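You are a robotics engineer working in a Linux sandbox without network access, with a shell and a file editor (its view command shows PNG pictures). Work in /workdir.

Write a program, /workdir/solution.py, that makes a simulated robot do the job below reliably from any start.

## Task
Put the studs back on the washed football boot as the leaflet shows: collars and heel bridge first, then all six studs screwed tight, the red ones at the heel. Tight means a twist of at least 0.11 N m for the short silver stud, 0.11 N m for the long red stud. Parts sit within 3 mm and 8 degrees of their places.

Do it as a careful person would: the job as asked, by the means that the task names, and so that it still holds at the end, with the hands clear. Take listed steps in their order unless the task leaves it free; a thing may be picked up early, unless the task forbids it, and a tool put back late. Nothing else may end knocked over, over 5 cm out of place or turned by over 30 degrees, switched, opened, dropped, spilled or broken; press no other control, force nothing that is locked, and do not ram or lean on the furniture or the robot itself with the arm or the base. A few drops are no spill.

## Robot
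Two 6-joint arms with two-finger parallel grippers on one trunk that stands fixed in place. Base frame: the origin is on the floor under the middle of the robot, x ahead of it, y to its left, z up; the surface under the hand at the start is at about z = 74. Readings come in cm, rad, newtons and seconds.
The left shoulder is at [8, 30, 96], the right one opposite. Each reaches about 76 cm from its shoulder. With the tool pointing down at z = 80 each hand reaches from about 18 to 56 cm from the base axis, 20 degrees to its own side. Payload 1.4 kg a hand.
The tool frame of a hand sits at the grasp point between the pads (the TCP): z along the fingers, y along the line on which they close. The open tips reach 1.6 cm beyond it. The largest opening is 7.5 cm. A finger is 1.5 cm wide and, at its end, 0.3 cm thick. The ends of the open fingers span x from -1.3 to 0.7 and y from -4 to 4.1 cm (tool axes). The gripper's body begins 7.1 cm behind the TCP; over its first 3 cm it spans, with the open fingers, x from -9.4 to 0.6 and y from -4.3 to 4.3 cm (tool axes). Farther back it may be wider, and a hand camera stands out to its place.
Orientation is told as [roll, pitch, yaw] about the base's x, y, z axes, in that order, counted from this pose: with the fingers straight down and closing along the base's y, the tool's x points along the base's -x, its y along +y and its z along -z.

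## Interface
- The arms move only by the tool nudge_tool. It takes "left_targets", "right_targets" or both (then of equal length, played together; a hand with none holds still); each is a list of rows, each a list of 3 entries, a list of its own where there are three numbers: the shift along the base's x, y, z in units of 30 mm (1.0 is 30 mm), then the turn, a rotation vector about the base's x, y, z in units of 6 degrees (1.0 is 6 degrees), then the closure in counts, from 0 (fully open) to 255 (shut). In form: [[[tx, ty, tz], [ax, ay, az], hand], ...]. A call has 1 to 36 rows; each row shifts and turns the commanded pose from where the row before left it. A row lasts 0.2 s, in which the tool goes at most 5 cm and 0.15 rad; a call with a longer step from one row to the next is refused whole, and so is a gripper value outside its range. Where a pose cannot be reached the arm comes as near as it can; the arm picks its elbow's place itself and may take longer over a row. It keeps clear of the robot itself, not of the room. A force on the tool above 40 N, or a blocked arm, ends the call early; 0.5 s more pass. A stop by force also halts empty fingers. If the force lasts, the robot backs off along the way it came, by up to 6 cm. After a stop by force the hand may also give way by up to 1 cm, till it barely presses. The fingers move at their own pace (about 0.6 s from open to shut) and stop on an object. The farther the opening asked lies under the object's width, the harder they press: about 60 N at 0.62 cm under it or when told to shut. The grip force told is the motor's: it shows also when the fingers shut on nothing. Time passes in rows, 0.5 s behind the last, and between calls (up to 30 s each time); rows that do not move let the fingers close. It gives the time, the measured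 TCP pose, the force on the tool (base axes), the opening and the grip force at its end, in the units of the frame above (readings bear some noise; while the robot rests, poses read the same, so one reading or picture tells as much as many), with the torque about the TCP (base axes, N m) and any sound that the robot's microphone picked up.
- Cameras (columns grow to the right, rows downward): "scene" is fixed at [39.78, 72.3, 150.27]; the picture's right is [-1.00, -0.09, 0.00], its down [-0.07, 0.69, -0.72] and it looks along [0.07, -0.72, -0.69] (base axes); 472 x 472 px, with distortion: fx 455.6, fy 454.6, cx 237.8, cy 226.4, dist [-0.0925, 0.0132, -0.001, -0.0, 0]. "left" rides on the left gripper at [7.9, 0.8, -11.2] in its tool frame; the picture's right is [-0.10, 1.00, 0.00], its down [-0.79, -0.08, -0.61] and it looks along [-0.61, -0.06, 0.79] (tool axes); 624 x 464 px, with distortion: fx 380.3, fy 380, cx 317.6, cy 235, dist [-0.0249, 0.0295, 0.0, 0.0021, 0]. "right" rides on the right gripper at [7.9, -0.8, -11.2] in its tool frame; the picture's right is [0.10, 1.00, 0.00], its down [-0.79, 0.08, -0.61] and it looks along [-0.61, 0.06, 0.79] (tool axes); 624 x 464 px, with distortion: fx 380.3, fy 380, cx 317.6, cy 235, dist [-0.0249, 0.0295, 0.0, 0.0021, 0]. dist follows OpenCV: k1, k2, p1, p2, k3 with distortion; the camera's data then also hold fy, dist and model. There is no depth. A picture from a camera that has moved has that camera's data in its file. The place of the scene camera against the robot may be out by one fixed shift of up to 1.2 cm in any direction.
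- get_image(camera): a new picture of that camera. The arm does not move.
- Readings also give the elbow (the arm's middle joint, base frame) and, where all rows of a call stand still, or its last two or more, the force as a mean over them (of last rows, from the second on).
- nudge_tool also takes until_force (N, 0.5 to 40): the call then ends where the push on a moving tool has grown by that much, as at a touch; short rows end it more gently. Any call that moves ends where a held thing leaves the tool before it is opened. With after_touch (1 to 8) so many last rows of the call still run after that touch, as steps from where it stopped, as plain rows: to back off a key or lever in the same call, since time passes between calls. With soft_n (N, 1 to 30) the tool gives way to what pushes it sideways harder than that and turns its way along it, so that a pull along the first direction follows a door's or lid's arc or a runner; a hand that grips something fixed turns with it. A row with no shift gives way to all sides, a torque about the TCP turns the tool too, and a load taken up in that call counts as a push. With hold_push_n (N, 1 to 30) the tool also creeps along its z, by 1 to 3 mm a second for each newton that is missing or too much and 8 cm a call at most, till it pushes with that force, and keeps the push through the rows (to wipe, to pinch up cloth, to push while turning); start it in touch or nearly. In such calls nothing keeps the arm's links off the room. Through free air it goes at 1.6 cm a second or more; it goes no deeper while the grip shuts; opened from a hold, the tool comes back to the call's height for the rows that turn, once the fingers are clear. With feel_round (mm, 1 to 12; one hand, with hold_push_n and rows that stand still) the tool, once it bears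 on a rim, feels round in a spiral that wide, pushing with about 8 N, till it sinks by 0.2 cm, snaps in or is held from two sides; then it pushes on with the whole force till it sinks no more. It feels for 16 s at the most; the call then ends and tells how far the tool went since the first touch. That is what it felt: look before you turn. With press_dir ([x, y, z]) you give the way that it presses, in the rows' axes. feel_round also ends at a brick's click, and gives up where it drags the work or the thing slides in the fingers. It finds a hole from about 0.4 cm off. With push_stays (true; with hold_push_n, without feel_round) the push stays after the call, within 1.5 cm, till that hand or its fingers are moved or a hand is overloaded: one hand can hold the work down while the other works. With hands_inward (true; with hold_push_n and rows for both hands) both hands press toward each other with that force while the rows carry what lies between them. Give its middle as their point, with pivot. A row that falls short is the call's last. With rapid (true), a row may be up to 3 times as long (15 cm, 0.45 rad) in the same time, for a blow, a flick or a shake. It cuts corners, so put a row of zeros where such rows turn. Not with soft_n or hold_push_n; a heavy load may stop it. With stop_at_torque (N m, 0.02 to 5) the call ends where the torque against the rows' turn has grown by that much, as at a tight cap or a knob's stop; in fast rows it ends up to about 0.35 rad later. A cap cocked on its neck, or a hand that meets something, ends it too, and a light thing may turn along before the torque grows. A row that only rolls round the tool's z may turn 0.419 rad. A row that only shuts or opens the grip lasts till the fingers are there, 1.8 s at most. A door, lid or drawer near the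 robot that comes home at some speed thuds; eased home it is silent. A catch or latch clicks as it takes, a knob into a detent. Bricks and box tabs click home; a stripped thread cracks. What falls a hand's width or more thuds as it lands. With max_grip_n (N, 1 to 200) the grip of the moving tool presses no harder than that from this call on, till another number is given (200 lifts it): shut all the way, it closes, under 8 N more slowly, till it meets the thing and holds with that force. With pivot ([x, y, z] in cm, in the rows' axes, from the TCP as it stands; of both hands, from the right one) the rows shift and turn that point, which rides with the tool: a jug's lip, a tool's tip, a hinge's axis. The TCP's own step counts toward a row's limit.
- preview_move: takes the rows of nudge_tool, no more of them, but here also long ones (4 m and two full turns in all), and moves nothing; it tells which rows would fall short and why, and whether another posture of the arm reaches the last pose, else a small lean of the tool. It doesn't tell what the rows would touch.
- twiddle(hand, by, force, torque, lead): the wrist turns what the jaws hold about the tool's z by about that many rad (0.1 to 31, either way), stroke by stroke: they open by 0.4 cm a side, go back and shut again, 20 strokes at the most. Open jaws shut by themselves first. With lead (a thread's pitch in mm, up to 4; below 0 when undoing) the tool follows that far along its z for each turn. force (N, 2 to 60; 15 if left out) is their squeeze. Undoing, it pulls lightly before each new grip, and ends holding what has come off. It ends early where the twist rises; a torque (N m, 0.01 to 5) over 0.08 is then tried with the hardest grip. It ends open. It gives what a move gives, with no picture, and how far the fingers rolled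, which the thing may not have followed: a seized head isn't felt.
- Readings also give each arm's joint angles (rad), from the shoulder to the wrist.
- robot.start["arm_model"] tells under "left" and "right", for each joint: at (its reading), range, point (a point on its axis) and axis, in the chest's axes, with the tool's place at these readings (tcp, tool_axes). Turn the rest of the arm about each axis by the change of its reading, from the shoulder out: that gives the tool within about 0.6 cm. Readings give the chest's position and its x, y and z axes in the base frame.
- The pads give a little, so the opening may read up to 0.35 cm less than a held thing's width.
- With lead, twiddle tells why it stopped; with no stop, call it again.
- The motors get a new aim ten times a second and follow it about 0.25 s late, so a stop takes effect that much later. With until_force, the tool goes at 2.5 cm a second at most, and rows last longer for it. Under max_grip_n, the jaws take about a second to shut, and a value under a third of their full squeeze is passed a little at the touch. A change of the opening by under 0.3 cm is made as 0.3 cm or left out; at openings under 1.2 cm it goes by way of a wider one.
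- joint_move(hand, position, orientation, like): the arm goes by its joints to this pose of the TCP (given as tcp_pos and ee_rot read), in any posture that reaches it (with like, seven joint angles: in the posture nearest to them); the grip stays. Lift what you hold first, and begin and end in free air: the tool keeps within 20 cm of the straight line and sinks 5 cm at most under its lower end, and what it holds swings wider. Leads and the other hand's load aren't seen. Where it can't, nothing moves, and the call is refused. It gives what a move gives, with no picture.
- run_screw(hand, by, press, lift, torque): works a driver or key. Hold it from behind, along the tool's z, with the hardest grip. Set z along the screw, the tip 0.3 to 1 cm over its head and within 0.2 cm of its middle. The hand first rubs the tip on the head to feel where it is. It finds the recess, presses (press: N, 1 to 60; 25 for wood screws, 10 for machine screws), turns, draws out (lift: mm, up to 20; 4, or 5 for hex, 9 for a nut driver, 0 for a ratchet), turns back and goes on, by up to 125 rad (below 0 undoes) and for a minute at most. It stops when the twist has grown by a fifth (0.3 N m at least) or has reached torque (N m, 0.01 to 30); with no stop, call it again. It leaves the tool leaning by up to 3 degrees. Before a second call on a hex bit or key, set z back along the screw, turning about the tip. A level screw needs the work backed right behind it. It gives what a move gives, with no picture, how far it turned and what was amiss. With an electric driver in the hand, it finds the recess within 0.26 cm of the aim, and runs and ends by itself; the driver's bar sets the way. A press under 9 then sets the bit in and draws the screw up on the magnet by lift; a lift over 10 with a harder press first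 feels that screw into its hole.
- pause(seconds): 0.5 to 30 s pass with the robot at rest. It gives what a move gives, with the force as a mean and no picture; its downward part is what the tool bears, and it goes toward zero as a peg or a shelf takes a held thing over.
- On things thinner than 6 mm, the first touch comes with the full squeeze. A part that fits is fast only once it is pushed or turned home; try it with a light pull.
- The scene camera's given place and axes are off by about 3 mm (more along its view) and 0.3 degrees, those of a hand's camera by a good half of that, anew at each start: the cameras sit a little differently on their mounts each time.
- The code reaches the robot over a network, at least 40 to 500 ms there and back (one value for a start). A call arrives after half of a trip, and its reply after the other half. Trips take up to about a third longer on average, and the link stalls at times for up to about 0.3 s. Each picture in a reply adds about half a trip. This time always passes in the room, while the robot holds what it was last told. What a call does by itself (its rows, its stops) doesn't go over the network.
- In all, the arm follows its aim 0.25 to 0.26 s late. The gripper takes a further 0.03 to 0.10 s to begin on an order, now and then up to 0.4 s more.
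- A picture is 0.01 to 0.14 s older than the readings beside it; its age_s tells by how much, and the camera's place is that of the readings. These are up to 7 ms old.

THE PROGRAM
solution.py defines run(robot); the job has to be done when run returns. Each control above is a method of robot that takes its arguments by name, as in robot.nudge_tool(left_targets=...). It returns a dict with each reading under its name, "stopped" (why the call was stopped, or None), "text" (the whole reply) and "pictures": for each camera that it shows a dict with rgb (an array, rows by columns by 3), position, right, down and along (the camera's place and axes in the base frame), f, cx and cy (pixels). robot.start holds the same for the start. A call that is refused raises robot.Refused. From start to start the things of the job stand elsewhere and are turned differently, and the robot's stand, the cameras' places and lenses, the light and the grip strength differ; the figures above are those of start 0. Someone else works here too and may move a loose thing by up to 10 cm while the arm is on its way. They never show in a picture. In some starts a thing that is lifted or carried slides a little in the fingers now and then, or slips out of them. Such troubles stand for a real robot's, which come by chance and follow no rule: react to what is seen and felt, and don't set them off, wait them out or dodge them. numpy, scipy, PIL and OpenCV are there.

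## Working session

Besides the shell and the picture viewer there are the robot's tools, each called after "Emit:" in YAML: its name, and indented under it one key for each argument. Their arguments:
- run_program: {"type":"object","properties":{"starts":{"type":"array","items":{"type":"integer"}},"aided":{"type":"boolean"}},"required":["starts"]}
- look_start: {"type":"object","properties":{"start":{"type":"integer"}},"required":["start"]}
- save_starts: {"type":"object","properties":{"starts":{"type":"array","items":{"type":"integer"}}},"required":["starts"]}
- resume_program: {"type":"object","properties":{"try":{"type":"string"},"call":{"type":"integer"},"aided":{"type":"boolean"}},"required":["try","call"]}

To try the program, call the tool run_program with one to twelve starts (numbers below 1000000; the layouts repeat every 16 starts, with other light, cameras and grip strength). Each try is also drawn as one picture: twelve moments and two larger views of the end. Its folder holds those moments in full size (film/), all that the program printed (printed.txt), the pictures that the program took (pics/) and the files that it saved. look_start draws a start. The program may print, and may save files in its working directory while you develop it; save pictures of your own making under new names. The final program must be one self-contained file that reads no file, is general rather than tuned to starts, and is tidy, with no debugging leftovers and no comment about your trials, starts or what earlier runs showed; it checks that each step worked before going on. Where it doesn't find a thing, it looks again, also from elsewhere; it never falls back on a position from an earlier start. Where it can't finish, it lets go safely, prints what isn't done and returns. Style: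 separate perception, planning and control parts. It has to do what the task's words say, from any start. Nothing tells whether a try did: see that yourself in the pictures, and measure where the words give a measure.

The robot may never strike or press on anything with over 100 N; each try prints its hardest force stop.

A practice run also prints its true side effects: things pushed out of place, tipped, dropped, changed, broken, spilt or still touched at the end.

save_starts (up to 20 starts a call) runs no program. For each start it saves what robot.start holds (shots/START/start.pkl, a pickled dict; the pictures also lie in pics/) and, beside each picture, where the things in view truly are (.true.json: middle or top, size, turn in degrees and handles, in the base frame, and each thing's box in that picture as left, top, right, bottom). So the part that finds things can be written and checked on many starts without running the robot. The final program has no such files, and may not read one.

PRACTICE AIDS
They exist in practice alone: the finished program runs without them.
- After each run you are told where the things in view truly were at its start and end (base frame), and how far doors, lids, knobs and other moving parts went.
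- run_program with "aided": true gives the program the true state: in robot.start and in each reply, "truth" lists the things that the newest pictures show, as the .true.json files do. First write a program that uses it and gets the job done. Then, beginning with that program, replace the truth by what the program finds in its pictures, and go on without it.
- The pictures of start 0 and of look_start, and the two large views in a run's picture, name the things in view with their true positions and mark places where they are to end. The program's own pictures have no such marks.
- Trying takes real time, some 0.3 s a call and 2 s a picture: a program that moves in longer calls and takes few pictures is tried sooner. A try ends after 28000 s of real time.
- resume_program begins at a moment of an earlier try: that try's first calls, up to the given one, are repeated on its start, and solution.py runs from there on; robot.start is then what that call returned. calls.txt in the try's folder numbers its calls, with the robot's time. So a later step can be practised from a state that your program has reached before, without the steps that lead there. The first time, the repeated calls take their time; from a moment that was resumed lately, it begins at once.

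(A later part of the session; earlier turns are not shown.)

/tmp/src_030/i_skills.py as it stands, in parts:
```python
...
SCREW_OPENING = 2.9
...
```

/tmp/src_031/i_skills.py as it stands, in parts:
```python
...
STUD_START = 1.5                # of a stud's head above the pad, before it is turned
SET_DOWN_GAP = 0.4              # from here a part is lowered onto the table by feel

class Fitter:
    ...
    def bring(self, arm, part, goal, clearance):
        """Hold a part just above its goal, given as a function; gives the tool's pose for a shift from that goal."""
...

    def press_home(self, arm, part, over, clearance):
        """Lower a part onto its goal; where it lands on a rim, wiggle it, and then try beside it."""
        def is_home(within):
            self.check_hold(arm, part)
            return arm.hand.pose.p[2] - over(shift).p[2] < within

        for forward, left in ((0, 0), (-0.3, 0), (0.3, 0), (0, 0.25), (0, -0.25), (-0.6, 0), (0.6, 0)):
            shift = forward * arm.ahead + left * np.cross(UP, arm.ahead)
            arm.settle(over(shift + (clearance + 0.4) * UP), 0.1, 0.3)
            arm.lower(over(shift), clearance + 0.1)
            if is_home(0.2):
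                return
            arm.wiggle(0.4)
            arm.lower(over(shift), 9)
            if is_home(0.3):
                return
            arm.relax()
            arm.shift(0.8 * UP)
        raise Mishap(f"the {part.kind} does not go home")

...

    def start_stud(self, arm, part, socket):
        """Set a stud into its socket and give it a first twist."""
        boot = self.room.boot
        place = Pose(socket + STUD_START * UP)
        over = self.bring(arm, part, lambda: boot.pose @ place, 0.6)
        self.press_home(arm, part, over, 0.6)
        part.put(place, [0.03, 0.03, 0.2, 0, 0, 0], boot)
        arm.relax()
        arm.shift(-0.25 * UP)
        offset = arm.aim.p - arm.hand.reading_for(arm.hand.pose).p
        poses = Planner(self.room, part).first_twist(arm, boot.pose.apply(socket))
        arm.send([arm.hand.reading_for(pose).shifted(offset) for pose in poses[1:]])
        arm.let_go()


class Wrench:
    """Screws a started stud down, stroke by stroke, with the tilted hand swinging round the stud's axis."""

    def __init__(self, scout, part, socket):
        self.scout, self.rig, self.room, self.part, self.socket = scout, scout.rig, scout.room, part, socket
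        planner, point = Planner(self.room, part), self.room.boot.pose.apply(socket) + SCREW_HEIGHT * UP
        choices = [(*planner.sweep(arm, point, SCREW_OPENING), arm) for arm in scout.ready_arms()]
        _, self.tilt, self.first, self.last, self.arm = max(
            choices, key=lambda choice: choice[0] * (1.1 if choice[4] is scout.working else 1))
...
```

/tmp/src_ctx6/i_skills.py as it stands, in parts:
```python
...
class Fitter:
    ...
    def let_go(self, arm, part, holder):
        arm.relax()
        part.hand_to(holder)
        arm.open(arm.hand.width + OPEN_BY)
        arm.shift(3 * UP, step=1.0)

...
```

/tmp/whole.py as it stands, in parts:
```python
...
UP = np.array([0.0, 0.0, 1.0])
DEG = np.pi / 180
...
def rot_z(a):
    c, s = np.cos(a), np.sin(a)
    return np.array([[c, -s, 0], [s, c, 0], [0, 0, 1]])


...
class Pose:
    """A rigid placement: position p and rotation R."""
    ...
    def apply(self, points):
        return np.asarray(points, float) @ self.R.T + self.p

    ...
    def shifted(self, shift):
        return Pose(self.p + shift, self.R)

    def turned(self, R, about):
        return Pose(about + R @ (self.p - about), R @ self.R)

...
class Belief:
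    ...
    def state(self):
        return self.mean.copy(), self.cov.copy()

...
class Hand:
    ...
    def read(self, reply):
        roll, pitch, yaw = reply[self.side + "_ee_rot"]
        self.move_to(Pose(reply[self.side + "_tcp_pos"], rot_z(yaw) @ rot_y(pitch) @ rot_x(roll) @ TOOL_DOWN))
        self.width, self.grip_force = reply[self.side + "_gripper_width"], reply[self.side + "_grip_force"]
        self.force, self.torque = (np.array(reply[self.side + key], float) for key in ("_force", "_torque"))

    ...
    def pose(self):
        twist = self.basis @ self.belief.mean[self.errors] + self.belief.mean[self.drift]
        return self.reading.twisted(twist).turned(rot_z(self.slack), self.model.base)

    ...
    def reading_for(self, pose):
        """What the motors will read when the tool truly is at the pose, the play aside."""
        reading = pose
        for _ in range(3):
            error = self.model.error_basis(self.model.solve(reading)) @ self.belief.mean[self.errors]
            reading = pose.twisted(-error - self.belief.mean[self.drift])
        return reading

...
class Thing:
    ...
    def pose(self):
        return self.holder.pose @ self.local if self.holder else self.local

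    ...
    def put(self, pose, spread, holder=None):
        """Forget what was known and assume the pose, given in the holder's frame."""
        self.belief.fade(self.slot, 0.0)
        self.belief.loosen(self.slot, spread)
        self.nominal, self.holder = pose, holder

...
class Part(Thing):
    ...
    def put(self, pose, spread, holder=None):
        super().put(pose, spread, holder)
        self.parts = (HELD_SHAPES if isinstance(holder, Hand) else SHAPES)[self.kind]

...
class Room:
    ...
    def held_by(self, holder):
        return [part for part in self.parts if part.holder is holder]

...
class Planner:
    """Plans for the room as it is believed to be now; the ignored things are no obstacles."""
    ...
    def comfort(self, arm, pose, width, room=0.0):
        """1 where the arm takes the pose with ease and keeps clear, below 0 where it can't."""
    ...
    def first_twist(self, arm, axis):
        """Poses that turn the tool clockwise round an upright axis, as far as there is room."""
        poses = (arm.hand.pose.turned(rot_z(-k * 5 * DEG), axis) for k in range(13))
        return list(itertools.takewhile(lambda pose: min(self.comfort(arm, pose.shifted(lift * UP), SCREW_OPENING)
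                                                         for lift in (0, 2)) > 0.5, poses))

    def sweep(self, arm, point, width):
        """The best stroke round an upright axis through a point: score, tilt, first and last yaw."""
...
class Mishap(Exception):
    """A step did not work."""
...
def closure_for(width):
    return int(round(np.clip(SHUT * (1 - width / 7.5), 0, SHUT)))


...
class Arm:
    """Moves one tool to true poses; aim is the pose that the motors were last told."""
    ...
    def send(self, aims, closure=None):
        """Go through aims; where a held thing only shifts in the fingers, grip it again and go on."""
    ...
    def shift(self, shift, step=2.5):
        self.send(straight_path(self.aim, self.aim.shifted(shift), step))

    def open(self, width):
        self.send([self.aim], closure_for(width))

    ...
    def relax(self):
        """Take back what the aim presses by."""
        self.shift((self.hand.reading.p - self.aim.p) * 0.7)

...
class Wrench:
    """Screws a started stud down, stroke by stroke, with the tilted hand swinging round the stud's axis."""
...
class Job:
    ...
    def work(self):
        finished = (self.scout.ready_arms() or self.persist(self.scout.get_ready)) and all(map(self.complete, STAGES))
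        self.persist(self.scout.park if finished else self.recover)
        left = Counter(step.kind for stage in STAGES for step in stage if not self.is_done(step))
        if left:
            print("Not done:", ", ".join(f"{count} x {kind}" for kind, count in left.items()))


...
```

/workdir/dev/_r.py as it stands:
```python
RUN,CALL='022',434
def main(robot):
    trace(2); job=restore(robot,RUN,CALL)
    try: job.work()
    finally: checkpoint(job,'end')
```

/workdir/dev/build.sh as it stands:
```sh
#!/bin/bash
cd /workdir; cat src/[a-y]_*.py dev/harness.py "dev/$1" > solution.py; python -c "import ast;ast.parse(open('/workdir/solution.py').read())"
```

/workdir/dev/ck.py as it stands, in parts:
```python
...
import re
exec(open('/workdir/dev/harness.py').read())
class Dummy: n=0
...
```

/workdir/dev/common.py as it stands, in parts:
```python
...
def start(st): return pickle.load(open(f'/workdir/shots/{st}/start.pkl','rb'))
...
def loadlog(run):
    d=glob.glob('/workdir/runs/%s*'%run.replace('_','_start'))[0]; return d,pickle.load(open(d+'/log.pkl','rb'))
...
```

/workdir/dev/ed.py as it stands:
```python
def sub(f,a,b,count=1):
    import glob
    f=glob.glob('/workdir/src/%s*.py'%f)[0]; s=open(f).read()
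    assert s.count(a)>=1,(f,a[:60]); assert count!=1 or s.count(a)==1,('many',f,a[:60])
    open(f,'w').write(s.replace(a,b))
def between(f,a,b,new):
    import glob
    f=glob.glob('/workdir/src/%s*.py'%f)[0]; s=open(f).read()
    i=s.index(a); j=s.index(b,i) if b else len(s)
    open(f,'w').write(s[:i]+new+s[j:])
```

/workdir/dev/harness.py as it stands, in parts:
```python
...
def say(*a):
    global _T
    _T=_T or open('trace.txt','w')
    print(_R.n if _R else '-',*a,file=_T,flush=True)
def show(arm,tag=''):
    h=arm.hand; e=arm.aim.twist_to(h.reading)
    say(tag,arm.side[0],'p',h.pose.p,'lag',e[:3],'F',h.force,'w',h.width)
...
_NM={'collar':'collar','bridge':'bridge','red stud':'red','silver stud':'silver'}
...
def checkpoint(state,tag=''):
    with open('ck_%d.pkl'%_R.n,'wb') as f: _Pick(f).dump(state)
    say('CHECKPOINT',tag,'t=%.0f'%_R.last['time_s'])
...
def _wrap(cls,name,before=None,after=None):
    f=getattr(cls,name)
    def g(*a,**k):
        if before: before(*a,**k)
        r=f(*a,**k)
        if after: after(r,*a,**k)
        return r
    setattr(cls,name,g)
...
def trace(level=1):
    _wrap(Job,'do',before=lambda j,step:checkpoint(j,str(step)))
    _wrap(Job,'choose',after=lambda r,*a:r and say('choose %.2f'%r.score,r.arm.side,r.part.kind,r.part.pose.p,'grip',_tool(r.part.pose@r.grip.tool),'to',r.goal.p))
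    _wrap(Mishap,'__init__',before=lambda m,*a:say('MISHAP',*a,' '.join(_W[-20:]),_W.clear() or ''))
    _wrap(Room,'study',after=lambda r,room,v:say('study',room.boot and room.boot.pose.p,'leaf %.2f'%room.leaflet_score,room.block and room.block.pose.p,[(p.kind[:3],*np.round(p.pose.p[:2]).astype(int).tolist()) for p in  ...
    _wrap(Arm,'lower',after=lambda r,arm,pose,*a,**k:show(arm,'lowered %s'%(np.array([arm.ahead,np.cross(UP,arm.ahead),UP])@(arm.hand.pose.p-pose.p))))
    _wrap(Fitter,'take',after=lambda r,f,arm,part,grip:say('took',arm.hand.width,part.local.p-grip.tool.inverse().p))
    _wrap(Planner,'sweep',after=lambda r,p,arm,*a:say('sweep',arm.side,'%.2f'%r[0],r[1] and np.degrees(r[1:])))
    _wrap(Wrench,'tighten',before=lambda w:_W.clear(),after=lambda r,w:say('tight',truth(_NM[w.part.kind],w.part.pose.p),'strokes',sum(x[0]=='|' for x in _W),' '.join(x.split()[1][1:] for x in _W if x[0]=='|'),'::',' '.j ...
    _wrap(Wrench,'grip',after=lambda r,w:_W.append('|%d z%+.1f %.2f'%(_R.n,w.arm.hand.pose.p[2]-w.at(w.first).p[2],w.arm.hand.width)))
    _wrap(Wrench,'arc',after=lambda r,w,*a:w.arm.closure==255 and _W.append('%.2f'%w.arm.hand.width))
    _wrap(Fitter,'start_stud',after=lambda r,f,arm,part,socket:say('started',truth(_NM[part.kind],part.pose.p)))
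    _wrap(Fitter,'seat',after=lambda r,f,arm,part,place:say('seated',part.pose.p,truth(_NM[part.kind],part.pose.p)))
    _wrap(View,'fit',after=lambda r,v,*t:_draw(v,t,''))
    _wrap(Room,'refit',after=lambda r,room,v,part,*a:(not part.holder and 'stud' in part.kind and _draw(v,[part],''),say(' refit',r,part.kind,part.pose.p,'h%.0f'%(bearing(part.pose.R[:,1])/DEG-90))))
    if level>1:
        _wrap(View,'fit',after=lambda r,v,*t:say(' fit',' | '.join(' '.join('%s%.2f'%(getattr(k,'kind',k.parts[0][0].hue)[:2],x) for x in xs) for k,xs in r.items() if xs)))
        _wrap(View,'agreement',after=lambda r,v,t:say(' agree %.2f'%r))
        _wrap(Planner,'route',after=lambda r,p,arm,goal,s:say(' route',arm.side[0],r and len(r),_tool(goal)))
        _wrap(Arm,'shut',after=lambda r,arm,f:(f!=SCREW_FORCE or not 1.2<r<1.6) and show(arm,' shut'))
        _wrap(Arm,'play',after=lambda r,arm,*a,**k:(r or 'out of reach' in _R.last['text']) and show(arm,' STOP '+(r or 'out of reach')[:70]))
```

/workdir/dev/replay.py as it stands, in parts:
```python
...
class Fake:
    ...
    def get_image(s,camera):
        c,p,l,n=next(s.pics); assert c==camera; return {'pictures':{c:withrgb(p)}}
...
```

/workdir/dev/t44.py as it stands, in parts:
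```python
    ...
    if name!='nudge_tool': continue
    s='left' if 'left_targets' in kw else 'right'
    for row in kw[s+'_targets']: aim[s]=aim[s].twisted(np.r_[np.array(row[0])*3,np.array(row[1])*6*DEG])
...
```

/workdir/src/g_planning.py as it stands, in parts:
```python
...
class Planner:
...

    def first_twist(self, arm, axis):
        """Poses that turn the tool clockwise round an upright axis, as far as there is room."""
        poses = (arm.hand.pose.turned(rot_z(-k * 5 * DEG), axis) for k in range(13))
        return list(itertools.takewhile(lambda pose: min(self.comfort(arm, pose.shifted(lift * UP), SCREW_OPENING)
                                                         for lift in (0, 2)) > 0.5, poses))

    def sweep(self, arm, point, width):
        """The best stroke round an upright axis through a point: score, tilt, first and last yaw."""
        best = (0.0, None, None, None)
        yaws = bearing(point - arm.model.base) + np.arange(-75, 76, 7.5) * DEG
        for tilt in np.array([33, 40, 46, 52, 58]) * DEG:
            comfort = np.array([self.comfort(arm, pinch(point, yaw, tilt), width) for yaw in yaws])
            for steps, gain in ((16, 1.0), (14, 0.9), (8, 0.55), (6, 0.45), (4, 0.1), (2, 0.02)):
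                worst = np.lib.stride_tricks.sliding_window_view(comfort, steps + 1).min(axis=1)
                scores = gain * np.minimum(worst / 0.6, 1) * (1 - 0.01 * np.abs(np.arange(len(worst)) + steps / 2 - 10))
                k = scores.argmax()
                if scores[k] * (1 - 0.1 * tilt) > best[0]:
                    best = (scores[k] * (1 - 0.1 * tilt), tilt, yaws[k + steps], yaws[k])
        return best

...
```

View /workdir/pics/m.png

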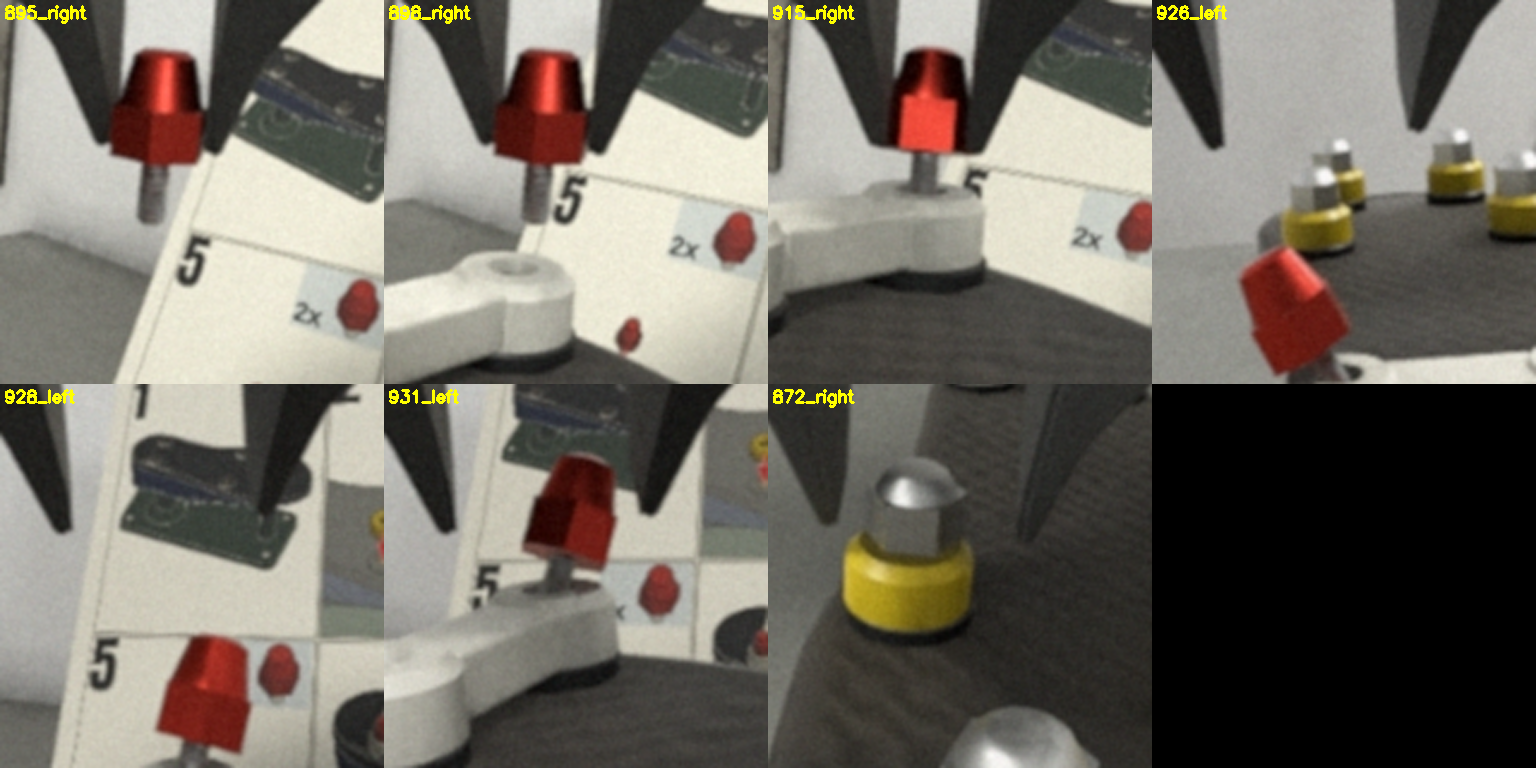

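```bash
cd /workdir; python - <<'E'
import glob,os
d='runs/032_start202'
pics=sorted((os.path.basename(f) for f in glob.glob(d+'/pics/*.png')),key=lambda f:int(f.split('_')[0]))[3:]
calls=[l.split() for l in open(d+'/calls.txt')]
g=[c for c in calls if c[-1]=='get_image']
print(len(pics),len(g))
for p,c in zip(pics,g):
    if 880<=int(p.split('_')[0])<=940: print(p,c)
for c in calls[825:865]: print(*c,end='; ')
E
cat > solution.py <<'E'
def run(robot):
    s=robot.start
    print({k:s[k] for k in s if k.startswith('right') or k in('text',)})
    r=robot.get_image(camera='right')
    print([t for t in r['truth'] if 'red' in t['name'] or 'bridge' in t['name']])
    r=robot.pause(seconds=1.0); print(r['text'])
    r=robot.get_image(camera='scene')
E
```

```text
214 214
880_right.png ['816', '1484.7', 's', 'get_image']
883_right.png ['819', '1488.4', 's', 'get_image']
887_right.png ['823', '1493.1', 's', 'get_image']
895_right.png ['831', '1505.8', 's', 'get_image']
898_right.png ['834', '1508.7', 's', 'get_image']
915_right.png ['850', '1524.7', 's', 'get_image']
926_left.png ['861', '1554.6', 's', 'get_image']
928_left.png ['863', '1559.1', 's', 'get_image']
931_left.png ['866', '1562.4', 's', 'get_image']
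938_left.png ['873', '1570.2', 's', 'get_image']
826 1496.9 s nudge_tool; 827 1498.4 s nudge_tool; 828 1500.2 s nudge_tool; 829 1502.0 s nudge_tool; 830 1505.6 s nudge_tool; 831 1505.8 s get_image; 832 1507.5 s nudge_tool; 833 1508.5 s nudge_tool; 834 1508.7 s get_image; 835 1510.0 s nudge_tool; 836 1511.2 s nudge_tool; 837 1512.1 s nudge_tool; 838 1513.2 s nudge_tool; 839 1514.7 s nudge_tool; 840 1515.6 s nudge_tool; 841 1516.5 s nudge_tool; 842 1517.5 s nudge_tool; 843 1518.4 s nudge_tool; 844 1519.3 s nudge_tool; 845 1520.2 s nudge_tool; 846 1521.2 s nudge_tool; 847 1522.7 s nudge_tool; 848 1523.6 s nudge_tool; 849 1524.5 s nudge_tool; 850 1524.7 s get_image; 851 1525.9 s nudge_tool; 852 1526.8 s nudge_tool; 853 1529.0 s nudge_tool; 854 1530.0 s nudge_tool; 855 1531.1 s nudge_tool; 856 1532.8 s nudge_tool; 857 1536.0 s nudge_tool; 858 1543.1 s nudge_tool; 859 1551.1 s nudge_tool; 860 1554.4 s nudge_tool; 861 1554.6 s get_image; 862 1558.9 s nudge_tool; 863 1559.1 s get_image; 864 1561.0 s nudge_tool; 865 1562.2 s nudge_tool; 
```

Emit:
resume_program:
  try: "032_start202"
  call: 849
  aided: true

```text
start 202: the program ran to its end; ended at 1527 s after 3 calls; force stops 0; side effects: stud tip5 is still touched; picture: runs/034_start202/film.png
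truly, at the start (base frame, cm): yellow stud collar middle [44.3, 9.0, 74.5], turned 70.0 degrees; yellow stud collar middle [54.3, 18.0, 74.5], turned 164.0 degrees; yellow stud collar middle [62.2, 15.8, 74.5], turned -111.0 degrees; yellow stud collar middle [57.8, 25.8, 74.5], turned -54.0 degrees; white heel bridge middle [64.9, 26.1, 74.5], turned 172.0 degrees; short silver stud middle [48.2, -18.5, 76.0], turned -113.0 degrees; short silver stud middle [46.4, -22.7, 76.0], turned -96.0 degrees; short silver stud middle [52.3, -20.3, 76.0], turned -79.0 degrees; short silver stud middle [50.5, -24.5, 76.0], turned -62.0 degrees; long red stud middle [56.4, -22.0, 76.3], turned -45.0 degrees; long red stud middle [54.6, -26.2, 76.3], turned -28.0 degrees; stud block middle [51.4, -22.4, 75.0], turned -113.0 degrees
truly, at the end (base frame, cm): yellow stud collar middle [57.4, -12.0, 89.8], turned 26.0 degrees; yellow stud collar middle [57.9, -6.0, 89.8], turned 153.0 degrees; yellow stud collar middle [53.0, -12.0, 89.8], turned -169.0 degrees; yellow stud collar middle [51.6, -6.0, 89.8], turned -100.0 degrees; white heel bridge middle [55.0, 6.9, 89.8], turned 90.0 degrees; short silver stud middle [53.0, -12.0, 90.3], turned -124.0 degrees; short silver stud middle [57.8, -6.0, 90.3], turned -121.0 degrees; short silver stud middle [57.4, -12.0, 90.3], turned -62.0 degrees; long red stud middle [55.9, -22.2, 76.3], turned -45.0 degrees; long red stud middle [57.2, 7.0, 91.2], turned -18.0 degrees; leaflet middle [83.2, 4.1, 87.3], turned -81.0 degrees; stud block middle [50.9, -22.5, 75.0], turned -113.0 degrees
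{'text': "time_s: 1524.5\nleft_tcp_pos: [17.26, 45.8, 99.43]\nleft_ee_rot: [-0.023, -0.062, 0.956]\nleft_force: [0.1, -0.2, 0.6]\nleft_torque: [0.02, 0.02, 0.02]\nleft_gripper_width: 7.5\nleft_grip_force: 0.0\nleft_joint angles: [-0.969, -0.183, 0.0, 1.927, 1.339, 1.548, -0.01]\nleft_elbow: [4.39, 27.69, 121.99]\nright_tcp_pos: [56.82, 6.08, 92.31]\nright_ee_rot: [0.011, -0.89, 0.724]\nright_force: [2.3, 2.0, 3.0]\nright_torque: [0.0, 0.02, 0.0]\nright_gripper_width: 1.28\nright_grip_force: 31.7\nright_joint angles: [0.593, 0.831, 0.0, 1.098, 0.33, 1.459, -0.082]\nright_elbow: [23.79, -17.99, 113.81]\nright joints allow a turn about the tool's z of: [2.094, -1.92]\nchest position: [-0.01, 0.01, 96.0]\nchest axes: [[1.0, 0.0, 0.0001], [0.0, 1.0, 0.0], [-0.0001, 0.0, 1.0]]", 'right_tcp_pos': [56.82, 6.08, 92.31], 'right_ee_rot': [0.011, -0.89, 0.724], 'right_force': [2.3, 2.0, 3.0], 'right_torque': [0.0, 0.02, 0.0], 'right_gripper_width': 1.28, 'right_grip_force': 31.7, 'right_joint angles': [0.593, 0.831, 0.0, 1.098, 0.33, 1.459, -0.082], 'right_elbow': [23.79, -17.99, 113.81], "right joints allow a turn about the tool's z of": [2.094, -1.92]}
[{'name': 'white heel bridge', 'centre': [55.0, 6.9, 89.8], 'size': [2.1, 6.1, 1.0], 'yaw': 90.0, 'tilt': 0, 'foot_top_z': [89.3, 90.3]}, {'name': 'long red stud', 'centre': [55.9, -22.2, 76.3], 'size': [1.6, 1.4, 2.8], 'yaw': -45.0, 'tilt': 0, 'foot_top_z': [74.9, 77.7]}, {'name': 'long red stud', 'centre': [57.2, 7.0, 91.2], 'size': [1.6, 1.4, 2.8], 'yaw': -18.0, 'tilt': 12, 'foot_top_z': [89.6, 92.8]}]
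time_s: 1526.6
left_tcp_pos: [17.27, 45.8, 99.43]
left_ee_rot: [-0.023, -0.062, 0.956]
left_force: [0.4, 0.8, 0.2]
left_mean force: [0.11, -0.02, 0.09]
left_torque: [-0.04, 0.0, 0.0]
left_gripper_width: 7.5
left_grip_force: 0.2
left_joint angles: [-0.969, -0.183, 0.0, 1.927, 1.339, 1.548, -0.01]
left_elbow: [4.39, 27.69, 121.99]
right_tcp_pos: [56.81, 6.09, 92.3]
right_ee_rot: [0.011, -0.89, 0.724]
right_force: [0.1, 0.5, 2.0]
right_mean force: [1.19, 1.09, 2.03]
right_torque: [0.02, 0.0, -0.01]
right_gripper_width: 1.28
right_grip_force: 31.8
right_joint angles: [0.593, 0.831, 0.0, 1.098, 0.33, 1.459, -0.082]
right_elbow: [23.79, -17.99, 113.81]
chest position: [-0.01, 0.01, 96.0]
chest axes: [[1.0, 0.0, 0.0001], [0.0, 1.0, 0.0], [-0.0001, 0.0, 1.0]]
```

```bash
cd /workdir; cat > solution.py <<'E'
import numpy as np
def run(robot):
    z0=np.array(robot.start['right_tcp_pos'])
    def step(dz):
        r=robot.nudge_tool(right_targets=[[[0,0,dz/3],[0,0,0],255]])
        t=[(t['centre'],t['tilt']) for t in robot.get_image(camera='right')['truth'] if 'red' in t['name'] and t['centre'][2]>80]
        print(dz,np.round(np.array(r['right_tcp_pos'])-z0,2),r['right_force'],r['right_gripper_width'],r['stopped'],t)
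    for dz in (0.9,0.4,0.4,0.3,0.3,0.3,0.3,0.5,0.5): step(dz)
E
```

```text
(no output)
```

Emit:
resume_program:
  try: "032_start202"
  call: 849
  aided: true

```text
start 202: the program ran to its end; ended at 1536 s after 18 calls; force stops 0; side effects: stud tip5 is still touched; picture: runs/035_start202/film.png
truly, at the start (base frame, cm): yellow stud collar middle [44.3, 9.0, 74.5], turned 70.0 degrees; yellow stud collar middle [54.3, 18.0, 74.5], turned 164.0 degrees; yellow stud collar middle [62.2, 15.8, 74.5], turned -111.0 degrees; yellow stud collar middle [57.8, 25.8, 74.5], turned -54.0 degrees; white heel bridge middle [64.9, 26.1, 74.5], turned 172.0 degrees; short silver stud middle [48.2, -18.5, 76.0], turned -113.0 degrees; short silver stud middle [46.4, -22.7, 76.0], turned -96.0 degrees; short silver stud middle [52.3, -20.3, 76.0], turned -79.0 degrees; short silver stud middle [50.5, -24.5, 76.0], turned -62.0 degrees; long red stud middle [56.4, -22.0, 76.3], turned -45.0 degrees; long red stud middle [54.6, -26.2, 76.3], turned -28.0 degrees; stud block middle [51.4, -22.4, 75.0], turned -113.0 degrees
truly, at the end (base frame, cm): yellow stud collar middle [57.4, -12.0, 89.8], turned 26.0 degrees; yellow stud collar middle [57.9, -6.0, 89.8], turned 153.0 degrees; yellow stud collar middle [53.0, -12.0, 89.8], turned -169.0 degrees; white heel bridge middle [55.0, 6.9, 89.8], turned 90.0 degrees; short silver stud middle [53.0, -12.0, 90.3], turned -124.0 degrees; short silver stud middle [57.8, -6.0, 90.3], turned -121.0 degrees; short silver stud middle [57.4, -12.0, 90.3], turned -62.0 degrees; long red stud middle [55.9, -22.2, 76.3], turned -45.0 degrees; long red stud middle [57.0, 6.8, 91.1], turned -19.0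 degrees; leaflet middle [83.2, 4.1, 87.3], turned -81.0 degrees; stud block middle [50.9, -22.5, 75.0], turned -113.0 degrees
0.9 [-0.2  -0.2  -0.08] [-4.0, -2.1, -2.9] 1.28 None [([57.0, 6.8, 91.1], 0)]
0.4 [-0.19 -0.2  -0.05] [-2.4, -0.9, -1.5] 1.28 None [([57.0, 6.8, 91.1], 0)]
0.4 [-0.22 -0.18 -0.02] [-4.7, -1.6, -4.4] 1.28 None [([57.0, 6.8, 91.1], 0)]
0.3 [-0.24 -0.18  0.  ] [-1.7, -0.8, -5.5] 1.28 None [([57.0, 6.8, 91.1], 0)]
0.3 [-0.24 -0.18  0.01] [-2.5, -1.8, -5.8] 1.28 None [([57.0, 6.8, 91.1], 0)]
0.3 [-0.26 -0.16 -0.03] [-9.0, -4.4, -5.2] 1.28 None [([57.0, 6.8, 91.1], 0)]
0.3 [-0.23 -0.2   0.05] [-0.8, 0.7, -6.3] 1.28 None [([57.0, 6.8, 91.1], 0)]
0.5 [-0.23 -0.22  0.09] [-1.8, -1.3, -8.7] 1.28 None [([57.0, 6.8, 91.1], 0)]
0.5 [-0.24 -0.2   0.12] [1.0, 0.3, -8.4] 1.28 None [([57.0, 6.8, 91.1], 0)]
```

Emit:
resume_program:
  try: "033_start202"
  call: 883
  aided: true

```text
start 202: the program ran to its end; ended at 1614 s after 18 calls; force stops 0; side effects: stud tip5 is still touched; picture: runs/036_start202/film.png
truly, at the start (base frame, cm): yellow stud collar middle [44.3, 9.0, 74.5], turned 70.0 degrees; yellow stud collar middle [54.3, 18.0, 74.5], turned 164.0 degrees; yellow stud collar middle [62.2, 15.8, 74.5], turned -111.0 degrees; yellow stud collar middle [57.8, 25.8, 74.5], turned -54.0 degrees; white heel bridge middle [64.9, 26.1, 74.5], turned 172.0 degrees; short silver stud middle [48.2, -18.5, 76.0], turned -113.0 degrees; short silver stud middle [46.4, -22.7, 76.0], turned -96.0 degrees; short silver stud middle [52.3, -20.3, 76.0], turned -79.0 degrees; short silver stud middle [50.5, -24.5, 76.0], turned -62.0 degrees; long red stud middle [56.4, -22.0, 76.3], turned -45.0 degrees; long red stud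 middle [54.6, -26.2, 76.3], turned -28.0 degrees; stud block middle [51.4, -22.4, 75.0], turned -113.0 degrees
truly, at the end (base frame, cm): yellow stud collar middle [57.4, -12.0, 89.8], turned 32.0 degrees; yellow stud collar middle [53.0, -12.0, 89.8], turned 107.0 degrees; yellow stud collar middle [57.8, -6.0, 89.8], turned -86.0 degrees; white heel bridge middle [54.9, 6.8, 89.8], turned 89.0 degrees; short silver stud middle [53.0, -12.0, 90.3], turned -143.0 degrees; short silver stud middle [57.9, -6.0, 90.3], turned -126.0 degrees; short silver stud middle [57.4, -12.0, 90.3], turned -65.0 degrees; long red stud middle [56.0, -22.2, 76.3], turned -45.0 degrees; long red stud middle [56.6, 6.5, 93.3], turned -20.0 degrees; leaflet middle [83.2, 4.1, 87.3], turned -81.0 degrees; stud block middle [51.0, -22.6, 75.0], turned -113.0 degrees
0.9 [ 0.02 -0.02  0.06] [-2.8, -1.3, -2.6] 1.28 None [([57.0, 6.8, 91.1], 0)]
0.4 [-0.1   0.04  0.26] [-9.3, -5.8, -1.0] 1.28 None [([56.9, 6.8, 91.3], 0)]
0.4 [-0.2  -0.11  0.35] [2.8, 3.2, -0.7] 1.28 None [([56.9, 6.7, 91.3], 0)]
0.3 [-0.22 -0.13  0.56] [-0.9, -0.9, -2.0] 1.28 None [([56.8, 6.7, 91.5], 0)]
0.3 [-0.27 -0.18  0.84] [4.8, 3.4, 0.3] 1.28 None [([56.8, 6.6, 91.7], 1)]
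0.3 [-0.42 -0.33  0.86] [-1.1, -0.4, -0.9] 1.28 None [([56.6, 6.5, 91.8], 1)]
0.3 [-0.43 -0.29  1.22] [0.3, 1.1, -0.2] 1.28 None [([56.6, 6.5, 92.2], 1)]
0.5 [-0.4  -0.44  1.68] [-9.4, -4.7, -1.8] 1.28 None [([56.6, 6.5, 92.7], 1)]
0.5 [-0.43 -0.38  2.27] [-7.7, -4.2, -2.6] 1.28 None [([56.6, 6.5, 93.3], 1)]
```

```bash
cd /workdir/dev; cat common.py | head -30; cat > t51.py <<'E'
from common import *
import glob,re
for f in sorted(glob.glob('/workdir/runs/03[013]_*/trace.txt')):
    run=f.split('/')[-2].replace('start','')
    d,log=loadlog(run); out=[]
    for line in open(f):
        if ' started' in line:
            n=int(line.split()[0])
            tw=0
            for name,kw,r in log[n-4:n+1]:
                if name=='nudge_tool':
                    rows=kw.get('left_targets') or kw.get('right_targets'); tw+=sum(row[1][2] for row in rows)*6
            out.append('%.0f'%tw)
    print(run,out)
E
python t51.py
```

```text
import sys,pickle,glob,time,json,os
from PIL import Image
import numpy as np
np.set_printoptions(precision=2,suppress=True,linewidth=170)
SRC='\n'.join(open(f).read() for f in sorted(glob.glob(os.environ.get('SRC','/workdir/src')+'/[a-y]_*.py')))
WHOLE='/tmp/whole%s.py'%('_old' if os.environ.get('SRC') else ''); open(WHOLE,'w').write(SRC)
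exec(compile(SRC,WHOLE,'exec'))
def reading_pose(r,side):
    a=r[side+'_ee_rot']; return Pose(r[side+'_tcp_pos'],rot_z(a[2])@rot_y(a[1])@rot_x(a[0])@TOOL_DOWN)
def start(st): return pickle.load(open(f'/workdir/shots/{st}/start.pkl','rb'))
def logpics(run):
    log=pickle.load(open(glob.glob(f'/workdir/runs/{run}*/log.pkl')[0],'rb')); out=[]; last=None;n=-1
    for name,kw,r in log:
        if r is not None: n+=1
        if r and 'left_tcp_pos' in r: last=r
        if name=='get_image': out.append((kw['camera'],r['pictures'][kw['camera']],last,n))
    return out
def grid(ims,cols,out='/workdir/pics/m.png'):
    h=max(i.shape[0] for i in ims);w=max(i.shape[1] for i in ims); rows=(len(ims)+cols-1)//cols
    M=np.zeros((rows*h,cols*w,3),np.uint8)
    for k,i in enumerate(ims): M[k//cols*h:k//cols*h+i.shape[0],k%cols*w:k%cols*w+i.shape[1]]=np.clip(i,0,255)
    Image.fromarray(M).save(out)
def zoom(rgb,c,half,z,marks=(),flip=True,text=None):
    u0=np.round(c).astype(int)-half
    im=cv2.getRectSubPix(np.ascontiguousarray(rgb),(2*half,2*half),tuple(map(float,u0+half-.5)))
    im=cv2.resize(im,None,fx=z,fy=z,interpolation=cv2.INTER_CUBIC)
    for U,col in marks:
        for u in np.reshape(U,(-1,2)):
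            if np.abs(u).max()<5000: cv2.circle(im,tuple(np.round((u-u0+.5)*z-.5).astype(int)),1,col,-1)
    im=np.ascontiguousarray(im[::-1,::-1] if flip else im)
030_100 ['-60', '-40', '-60', '-60', '-25', '-60']
030_101 ['-60', '-60', '-60', '-20', '-45', '-55']
030_102 ['-60', '-60', '-60', '-60', '-60', '-60']
030_103 ['-60', '-60', '-60', '-60', '-50', '-60']
030_105 ['-30', '-40', '-45', '-50', '-60', '-60']
030_96 ['-50', '-35', '-60', '-60', '-35', '-25']
030_97 ['-60', '-60']
030_99 ['-60', '-60', '-60', '-60', '-60', '-60']
031_106 ['-40', '-30', '-60', '-60', '-35', '-50']
031_107 ['-60', '-60', '-60', '-61', '-35', '-60']
031_108 ['-60', '-60', '-60', '-60', '-40', '-55']
031_109 ['-40', '-35', '-61', '-60', '-35', '-15']
031_111 ['-35', '-25', '-54', '-44', '-5', '-30']
031_113 ['-55', '-60', '-55', '-60', '-60', '-60']
031_126 ['-55', '-30', '-59', '-45', '-59', '-60']
031_97 ['-55', '-60', '-60', '-46', '-60', '-60']
033_202 ['-40', '-35', '-60', '-61', '-35', '-50']
```

```bash
cd /workdir; cat > solution.py <<'E'
import numpy as np
def run(robot):
    z0=np.array(robot.start['right_tcp_pos'])
    def rep(tag,r):
        t=[(t['centre'],t['yaw'],t['tilt']) for t in robot.get_image(camera='right')['truth'] if 'red' in t['name'] and t['centre'][2]>80]
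        print(tag,np.round(np.array(r['right_tcp_pos'])-z0,2),r['right_force'],r['right_gripper_width'],r['stopped'],t)
    def step(dz): rep(dz,robot.nudge_tool(right_targets=[[[0,0,dz/6],[0,0,0],255]]*2))
    def tw(a): rep('tw%d'%a,robot.nudge_tool(right_targets=[[[0,0,0],[0,0,-a/6],255]],pivot=[0.6,0.55,-1.2]))
    step(0.4)
    for a in (5,5,8,8,8):
        tw(a); step(2.2); step(-2.2)
E
```

```text
(no output)
```

Emit:
resume_program:
  try: "033_start202"
  call: 883
  aided: true

```text
start 202: the program ran to its end; ended at 1625 s after 32 calls; force stops 0; side effects: stud tip5 is still touched; picture: runs/037_start202/film.png
truly, at the start (base frame, cm): yellow stud collar middle [44.3, 9.0, 74.5], turned 70.0 degrees; yellow stud collar middle [54.3, 18.0, 74.5], turned 164.0 degrees; yellow stud collar middle [62.2, 15.8, 74.5], turned -111.0 degrees; yellow stud collar middle [57.8, 25.8, 74.5], turned -54.0 degrees; white heel bridge middle [64.9, 26.1, 74.5], turned 172.0 degrees; short silver stud middle [48.2, -18.5, 76.0], turned -113.0 degrees; short silver stud middle [46.4, -22.7, 76.0], turned -96.0 degrees; short silver stud middle [52.3, -20.3, 76.0], turned -79.0 degrees; short silver stud middle [50.5, -24.5, 76.0], turned -62.0 degrees; long red stud middle [56.4, -22.0, 76.3], turned -45.0 degrees; long red stud middle [54.6, -26.2, 76.3], turned -28.0 degrees; stud block middle [51.4, -22.4, 75.0], turned -113.0 degrees
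truly, at the end (base frame, cm): yellow stud collar middle [57.4, -12.0, 89.8], turned 32.0 degrees; yellow stud collar middle [53.0, -12.0, 89.8], turned 107.0 degrees; yellow stud collar middle [51.6, -6.0, 89.8], turned -140.0 degrees; yellow stud collar middle [57.8, -6.0, 89.8], turned -86.0 degrees; white heel bridge middle [55.0, 6.8, 89.8], turned 90.0 degrees; short silver stud middle [53.0, -12.0, 90.3], turned -143.0 degrees; short silver stud middle [57.9, -6.0, 90.3], turned -126.0 degrees; short silver stud middle [51.6, -6.0, 90.3], turned -115.0 degrees; short silver stud middle [57.4, -12.0, 90.3], turned -65.0 degrees; long red stud middle [56.0, -22.2, 76.3], turned -45.0 degrees; long red stud middle [57.0, 6.8, 91.1], turned -53.0 degrees; leaflet middle [83.2, 4.1, 87.3], turned -81.0 degrees; stud block middle [51.0, -22.6, 75.0], turned -113.0 degrees
0.4 [ 0.   -0.01  0.04] [0.6, 0.5, 1.5] 1.28 None [([57.0, 6.8, 91.1], -19.0, 0)]
tw5 [-0.08  0.08 -0.04] [-8.5, -5.2, -1.2] 1.28 None [([57.0, 6.8, 91.1], -24.0, 0)]
2.2 [-0.07  0.01  0.18] [-3.0, -2.4, -7.9] 1.28 None [([57.0, 6.8, 91.1], -24.0, 0)]
-2.2 [-0.06  0.03  0.02] [5.0, 3.2, 2.9] 1.28 None [([57.0, 6.8, 91.1], -24.0, 0)]
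tw5 [-0.1   0.13  0.05] [6.2, 4.4, 3.1] 1.28 None [([57.0, 6.8, 91.1], -29.0, 0)]
2.2 [-0.11  0.09  0.19] [-4.6, -3.8, -9.0] 1.28 None [([57.0, 6.8, 91.1], -29.0, 0)]
-2.2 [-0.14  0.16 -0.01] [5.3, 4.6, 4.0] 1.28 None [([57.0, 6.8, 91.1], -29.0, 0)]
tw8 [-0.09  0.07 -0.07] [-7.6, -7.1, -1.5] 1.28 None [([57.0, 6.8, 91.1], -37.0, 0)]
2.2 [-0.14  0.12  0.12] [-2.1, -1.9, -6.8] 1.28 None [([57.0, 6.8, 91.1], -37.0, 0)]
-2.2 [-0.1   0.09  0.01] [5.4, 4.4, 2.2] 1.28 None [([57.0, 6.8, 91.1], -37.0, 0)]
tw8 [-0.29  0.34  0.  ] [3.7, 2.1, -0.6] 1.28 None [([57.0, 6.8, 91.1], -44.0, 0)]
2.2 [-0.28  0.32  0.11] [-1.3, -2.2, -5.5] 1.28 None [([57.0, 6.8, 91.1], -45.0, 0)]
-2.2 [-0.21  0.25  0.03] [6.2, 4.6, 3.9] 1.28 None [([57.0, 6.8, 91.1], -45.0, 0)]
tw8 [-0.27  0.31 -0.02] [-3.3, -2.4, -1.5] 1.28 None [([57.0, 6.8, 91.1], -52.0, 0)]
2.2 [-0.3   0.37  0.15] [-0.2, -1.8, -5.9] 1.28 None [([57.0, 6.8, 91.1], -53.0, 0)]
-2.2 [-0.25  0.32  0.07] [3.5, 4.7, 2.4] 1.28 None [([57.0, 6.8, 91.1], -53.0, 0)]
```

```bash
cd /workdir/dev; cat ed.py; cat res.py; cat > /tmp/e.py <<'E'
from ed import *
sub('i_skills','''    def press_home(self, arm, part, over, clearance):
        """Lower a part onto its goal; where it lands on a rim, wiggle it, and then try beside it."""''','''    def press_home(self, arm, part, over, clearance, askew=False):
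        """Lower a part onto its goal; where it is askew or lands on a rim, wiggle it, and then try beside it."""''')
sub('i_skills','''            if is_home(0.2):
''','''            if is_home(0.2) and not askew:
''')
between('i_skills','    def start_stud(','class Wrench:','''    def catches(self, arm, part, axis):
        """Give a stud a first twist, and try with a light pull whether its thread has caught."""
        arm.relax()
        arm.shift(-0.25 * UP)
        offset = arm.aim.p - arm.hand.reading_for(arm.hand.pose).p
        aims = [arm.hand.reading_for(pose).shifted(offset) for pose in Planner(self.room, part).first_twist(arm, axis)]
        arm.send(aims)
        height = arm.hand.reading.p[2]
        arm.shift((arm.lag + PULL) * UP, step=1.0)
        caught = arm.hand.reading.p[2] - height < 0.55
        if not caught:
            arm.send([aim.shifted(PULL * UP) for aim in reversed(aims)])
        return caught

    def start_stud(self, arm, part, socket):
        """Set a stud into its socket so that its thread catches."""
        boot = self.room.boot
        place = Pose(socket + STUD_START * UP)
        over = self.bring(arm, part, lambda: boot.pose @ place, 0.6)
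        for attempt in range(4):
            self.press_home(arm, part, over, 0.6, askew=attempt > 0)
            held = part.local
            part.put(place, [0.03, 0.03, 0.2, 0, 0, 0], boot)
            if self.catches(arm, part, boot.pose.apply(socket)):
                arm.let_go()
                return
            part.put(held, [0.1, 0.02, 0.1, 0.01, 0.05, 0.01], arm.hand)
        raise Mishap(f"the thread of the {part.kind} does not catch")


''')
sub('i_skills','''SET_DOWN_GAP = 0.4 ''','''PULL = 2.0                      # an aim this far above the tool pulls with about 6 N
SET_DOWN_GAP = 0.4 ''')
between('g_planning','    def first_twist(','    def sweep(','''    def first_twist(self, arm, axis):
        """Poses that turn the tool clockwise round an upright axis: by 10 degrees, and on as far as there is room."""
        poses = [arm.hand.pose.turned(rot_z(-k * 5 * DEG), axis) for k in range(13)]
        return poses[:3] + list(itertools.takewhile(
            lambda pose: min(self.comfort(arm, pose.shifted(lift * UP), SCREW_OPENING) for lift in (0, 2)) > 0.5, poses[3:]))

''')
E
PYTHONPATH=. python /tmp/e.py; sed -n '/def catches/,/^class Wrench/p' ../src/i_skills.py | head -5
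```

```text
def sub(f,a,b,count=1):
    import glob
    f=glob.glob('/workdir/src/%s*.py'%f)[0]; s=open(f).read()
    assert s.count(a)>=1,(f,a[:60]); assert count!=1 or s.count(a)==1,('many',f,a[:60])
    open(f,'w').write(s.replace(a,b))
def between(f,a,b,new):
    import glob
    f=glob.glob('/workdir/src/%s*.py'%f)[0]; s=open(f).read()
    i=s.index(a); j=s.index(b,i) if b else len(s)
    open(f,'w').write(s[:i]+new+s[j:])
def main(robot):
    trace(2); job=restore(robot,RUN,CALL)
    try: job.work()
    finally: checkpoint(job,'end')
    def catches(self, arm, part, axis):
        """Give a stud a first twist, and try with a light pull whether its thread has caught."""
        arm.relax()
        arm.shift(-0.25 * UP)
        offset = arm.aim.p - arm.hand.reading_for(arm.hand.pose).p
```

```bash
cd /workdir; ls runs | wc -l; grep -l "END calls" runs/*/printed.txt | wc -l; grep -h -i "trouble" runs/*/printed.txt | sed 's/stopped:.*/stopped/' | sort | uniq -c | sort -rn; grep -i -E "empty|slipped" runs/*/printed.txt | cut -c1-200; for f in runs/0[23]*/trace.txt; do echo -n "$(grep -c ' took' $f) "; done
```

```text
91
53
     16 Trouble: the collar does not sit right.
     14 Trouble: the red stud is not where it was.
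     13 Trouble: the collar is not where it was.
      8 Trouble: the silver stud is not where it was.
      7 Trouble: the place for the bridge is out of reach.
      7 Trouble: the left arm stopped
      7 Trouble: something is in the way of the right hand.
      6 Trouble: the collar does not go home.
      5 Trouble: something is in the way of the left hand.
      5 Trouble: no collar is within reach.
      4 Trouble: the right arm stopped
      4 Trouble: the bridge is not where it was.
      4 Trouble: no red stud is to be seen within reach.
      4 Trouble: no collar is to be seen.
      2 Trouble: the silver stud does not go home.
      2 Trouble: the fingers missed the silver stud.
      2 Trouble: the bridge does not go home.
      2 Trouble: no collar is to be seen within reach.
      1 Trouble: the silver stud does not stand in its socket.
      1 Trouble: the red stud does not stand in its socket.
      1 Trouble: the left hand is empty.
runs/021_start4/printed.txt:516 MISHAP the right hand is empty
runs/021_start4/printed.txt:    raise Mishap(f"the {self.side} hand is empty")
runs/021_start4/printed.txt:<run_path>.Mishap: the right hand is empty
runs/023_start4/printed.txt:573 MISHAP the right hand is empty 1.47 |503 z-0.2 1.48 1.46 |507 z-0.2 1.47 1.47 |514 z+0.1 1.47 1.46 |518 z-0.2 1.47 1.46 |522 z-0.2 1.46 1.44 |526 z+0.1 1.46 1.42 |531 z
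runs/023_start4/printed.txt:    raise Mishap(f"the {self.side} hand is empty")
runs/023_start4/printed.txt:<run_path>.Mishap: the right hand is empty
runs/025_start103/printed.txt:898 MISHAP the right hand is empty 1.29 |871 z+0.4 1.27 1.27 |875 z+0.2 1.29 1.29 1.29 1.29 1.29 1.29 1.29 |884 z+0.2 1.29 1.29 1.29 1.29 1.31 1.36 0.85 |894 z+0.2 1.33 1
runs/025_start96/printed.txt:787 MISHAP the right hand is empty |757 z+0.0 1.28 1.30 |761 z-0.1 1.30 1.30 1.30 1.30 1.30 1.30 1.30 |770 z+0.0 1.30 1.30 1.30 1.32 1.43 1.45 1.30 |782 z+0.1 1.30 1.41 1.
runs/025_start96/printed.txt:957 MISHAP the left hand is empty |929 z-0.1 1.30 1.30 |933 z+0.1 1.30 1.28 1.28 1.28 1.30 1.30 1.30 |942 z-0.0 1.28 1.28 1.28 1.28 1.30 1.41 1.45 |952 z+0.1 1.45 1.30 1.3
runs/025_start96/printed.txt:968 MISHAP the left hand is empty |963 z+0.1 1.45 1.30 1.34 0.88 
runs/025_start99/printed.txt:461 MISHAP the right hand is empty 1.28 |436 z-0.0 1.29 1.28 1.28 1.28 1.28 1.28 1.28 |445 z-0.1 1.28 1.28 1.28 1.30 1.41 1.46 1.32 |455 z-0.1 1.32 1.40 1.47 1.29 1.34 
runs/025_start99/printed.txt:882 MISHAP the right hand is empty |854 z-0.1 1.28 1.28 |858 z-0.0 1.28 1.28 1.28 1.28 1.28 1.28 1.28 |867 z-0.0 1.29 1.29 1.29 1.29 1.29 1.32 1.45 |877 z+0.1 1.47 1.40 1.
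runs/027_start104/printed.txt:Trouble: the left hand is empty.
0 0 0 0 0 0 6 13 17 11 13 5 2 6 4 5 5 5 5 12 11 13 12 13 12 9 11 12 11 11 11 11 13 13 12 12 
```

```bash
cd /workdir/dev; cat > drop.py <<'E'
def main(robot):
    trace(2); job=Job(robot)
    rng=np.random.default_rng(int(np.asarray(robot.start['pictures']['scene']['rgb']).sum())%100000+SALT)
    play=Arm.play; state={'n':0}
    def dropping(arm,aims,**k):
        held=job.room.held_by(arm.hand)
        if held and arm.holding and held[0].kind in KINDS and state['n']<MOST and rng.random()<RATE*(1+len(aims)/6):
            cut=int(rng.integers(len(aims)))
            if cut: play(arm,aims[:cut]); aims=aims[cut:]
            state['n']+=1; at=held[0].pose.p
            robot.nudge_tool(**{arm.side+'_targets':[[[0,0,0],[0,0,0],closure_for(arm.hand.width+0.6)]]*5})
            r=robot.get_image(camera='scene')
            T=[(t['centre'],t['yaw'],t['tilt']) for t in r['truth'] if _NM[held[0].kind] in t['name'] and 'block' not in t['name']]
            say('DROP',held[0].kind,at,T); print('DROP',robot.n,held[0].kind,at)
        return play(arm,aims,**k)
    Arm.play=dropping
    def quick(w): w.part.tight=True
    Wrench.tighten=quick
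    try: job.work()
    finally: checkpoint(job,'end')
E
(echo "SALT,RATE,MOST,KINDS=0,0.01,3,('collar','bridge','silver stud','red stud')"; cat drop.py) > _r.py; ./build.sh _r.py; cat > /tmp/e.py <<'E'
s=open('/workdir/dev/harness.py').read()
s=s.replace("    _wrap(Fitter,'start_stud'","    _wrap(Fitter,'catches',after=lambda r,f,arm,*a:show(arm,'catches %s'%r))\n    _wrap(Fitter,'start_stud'")
open('/workdir/dev/harness.py','w').write(s)
E
python /tmp/e.py; ./build.sh _r.py
```

```text
(no output)
```

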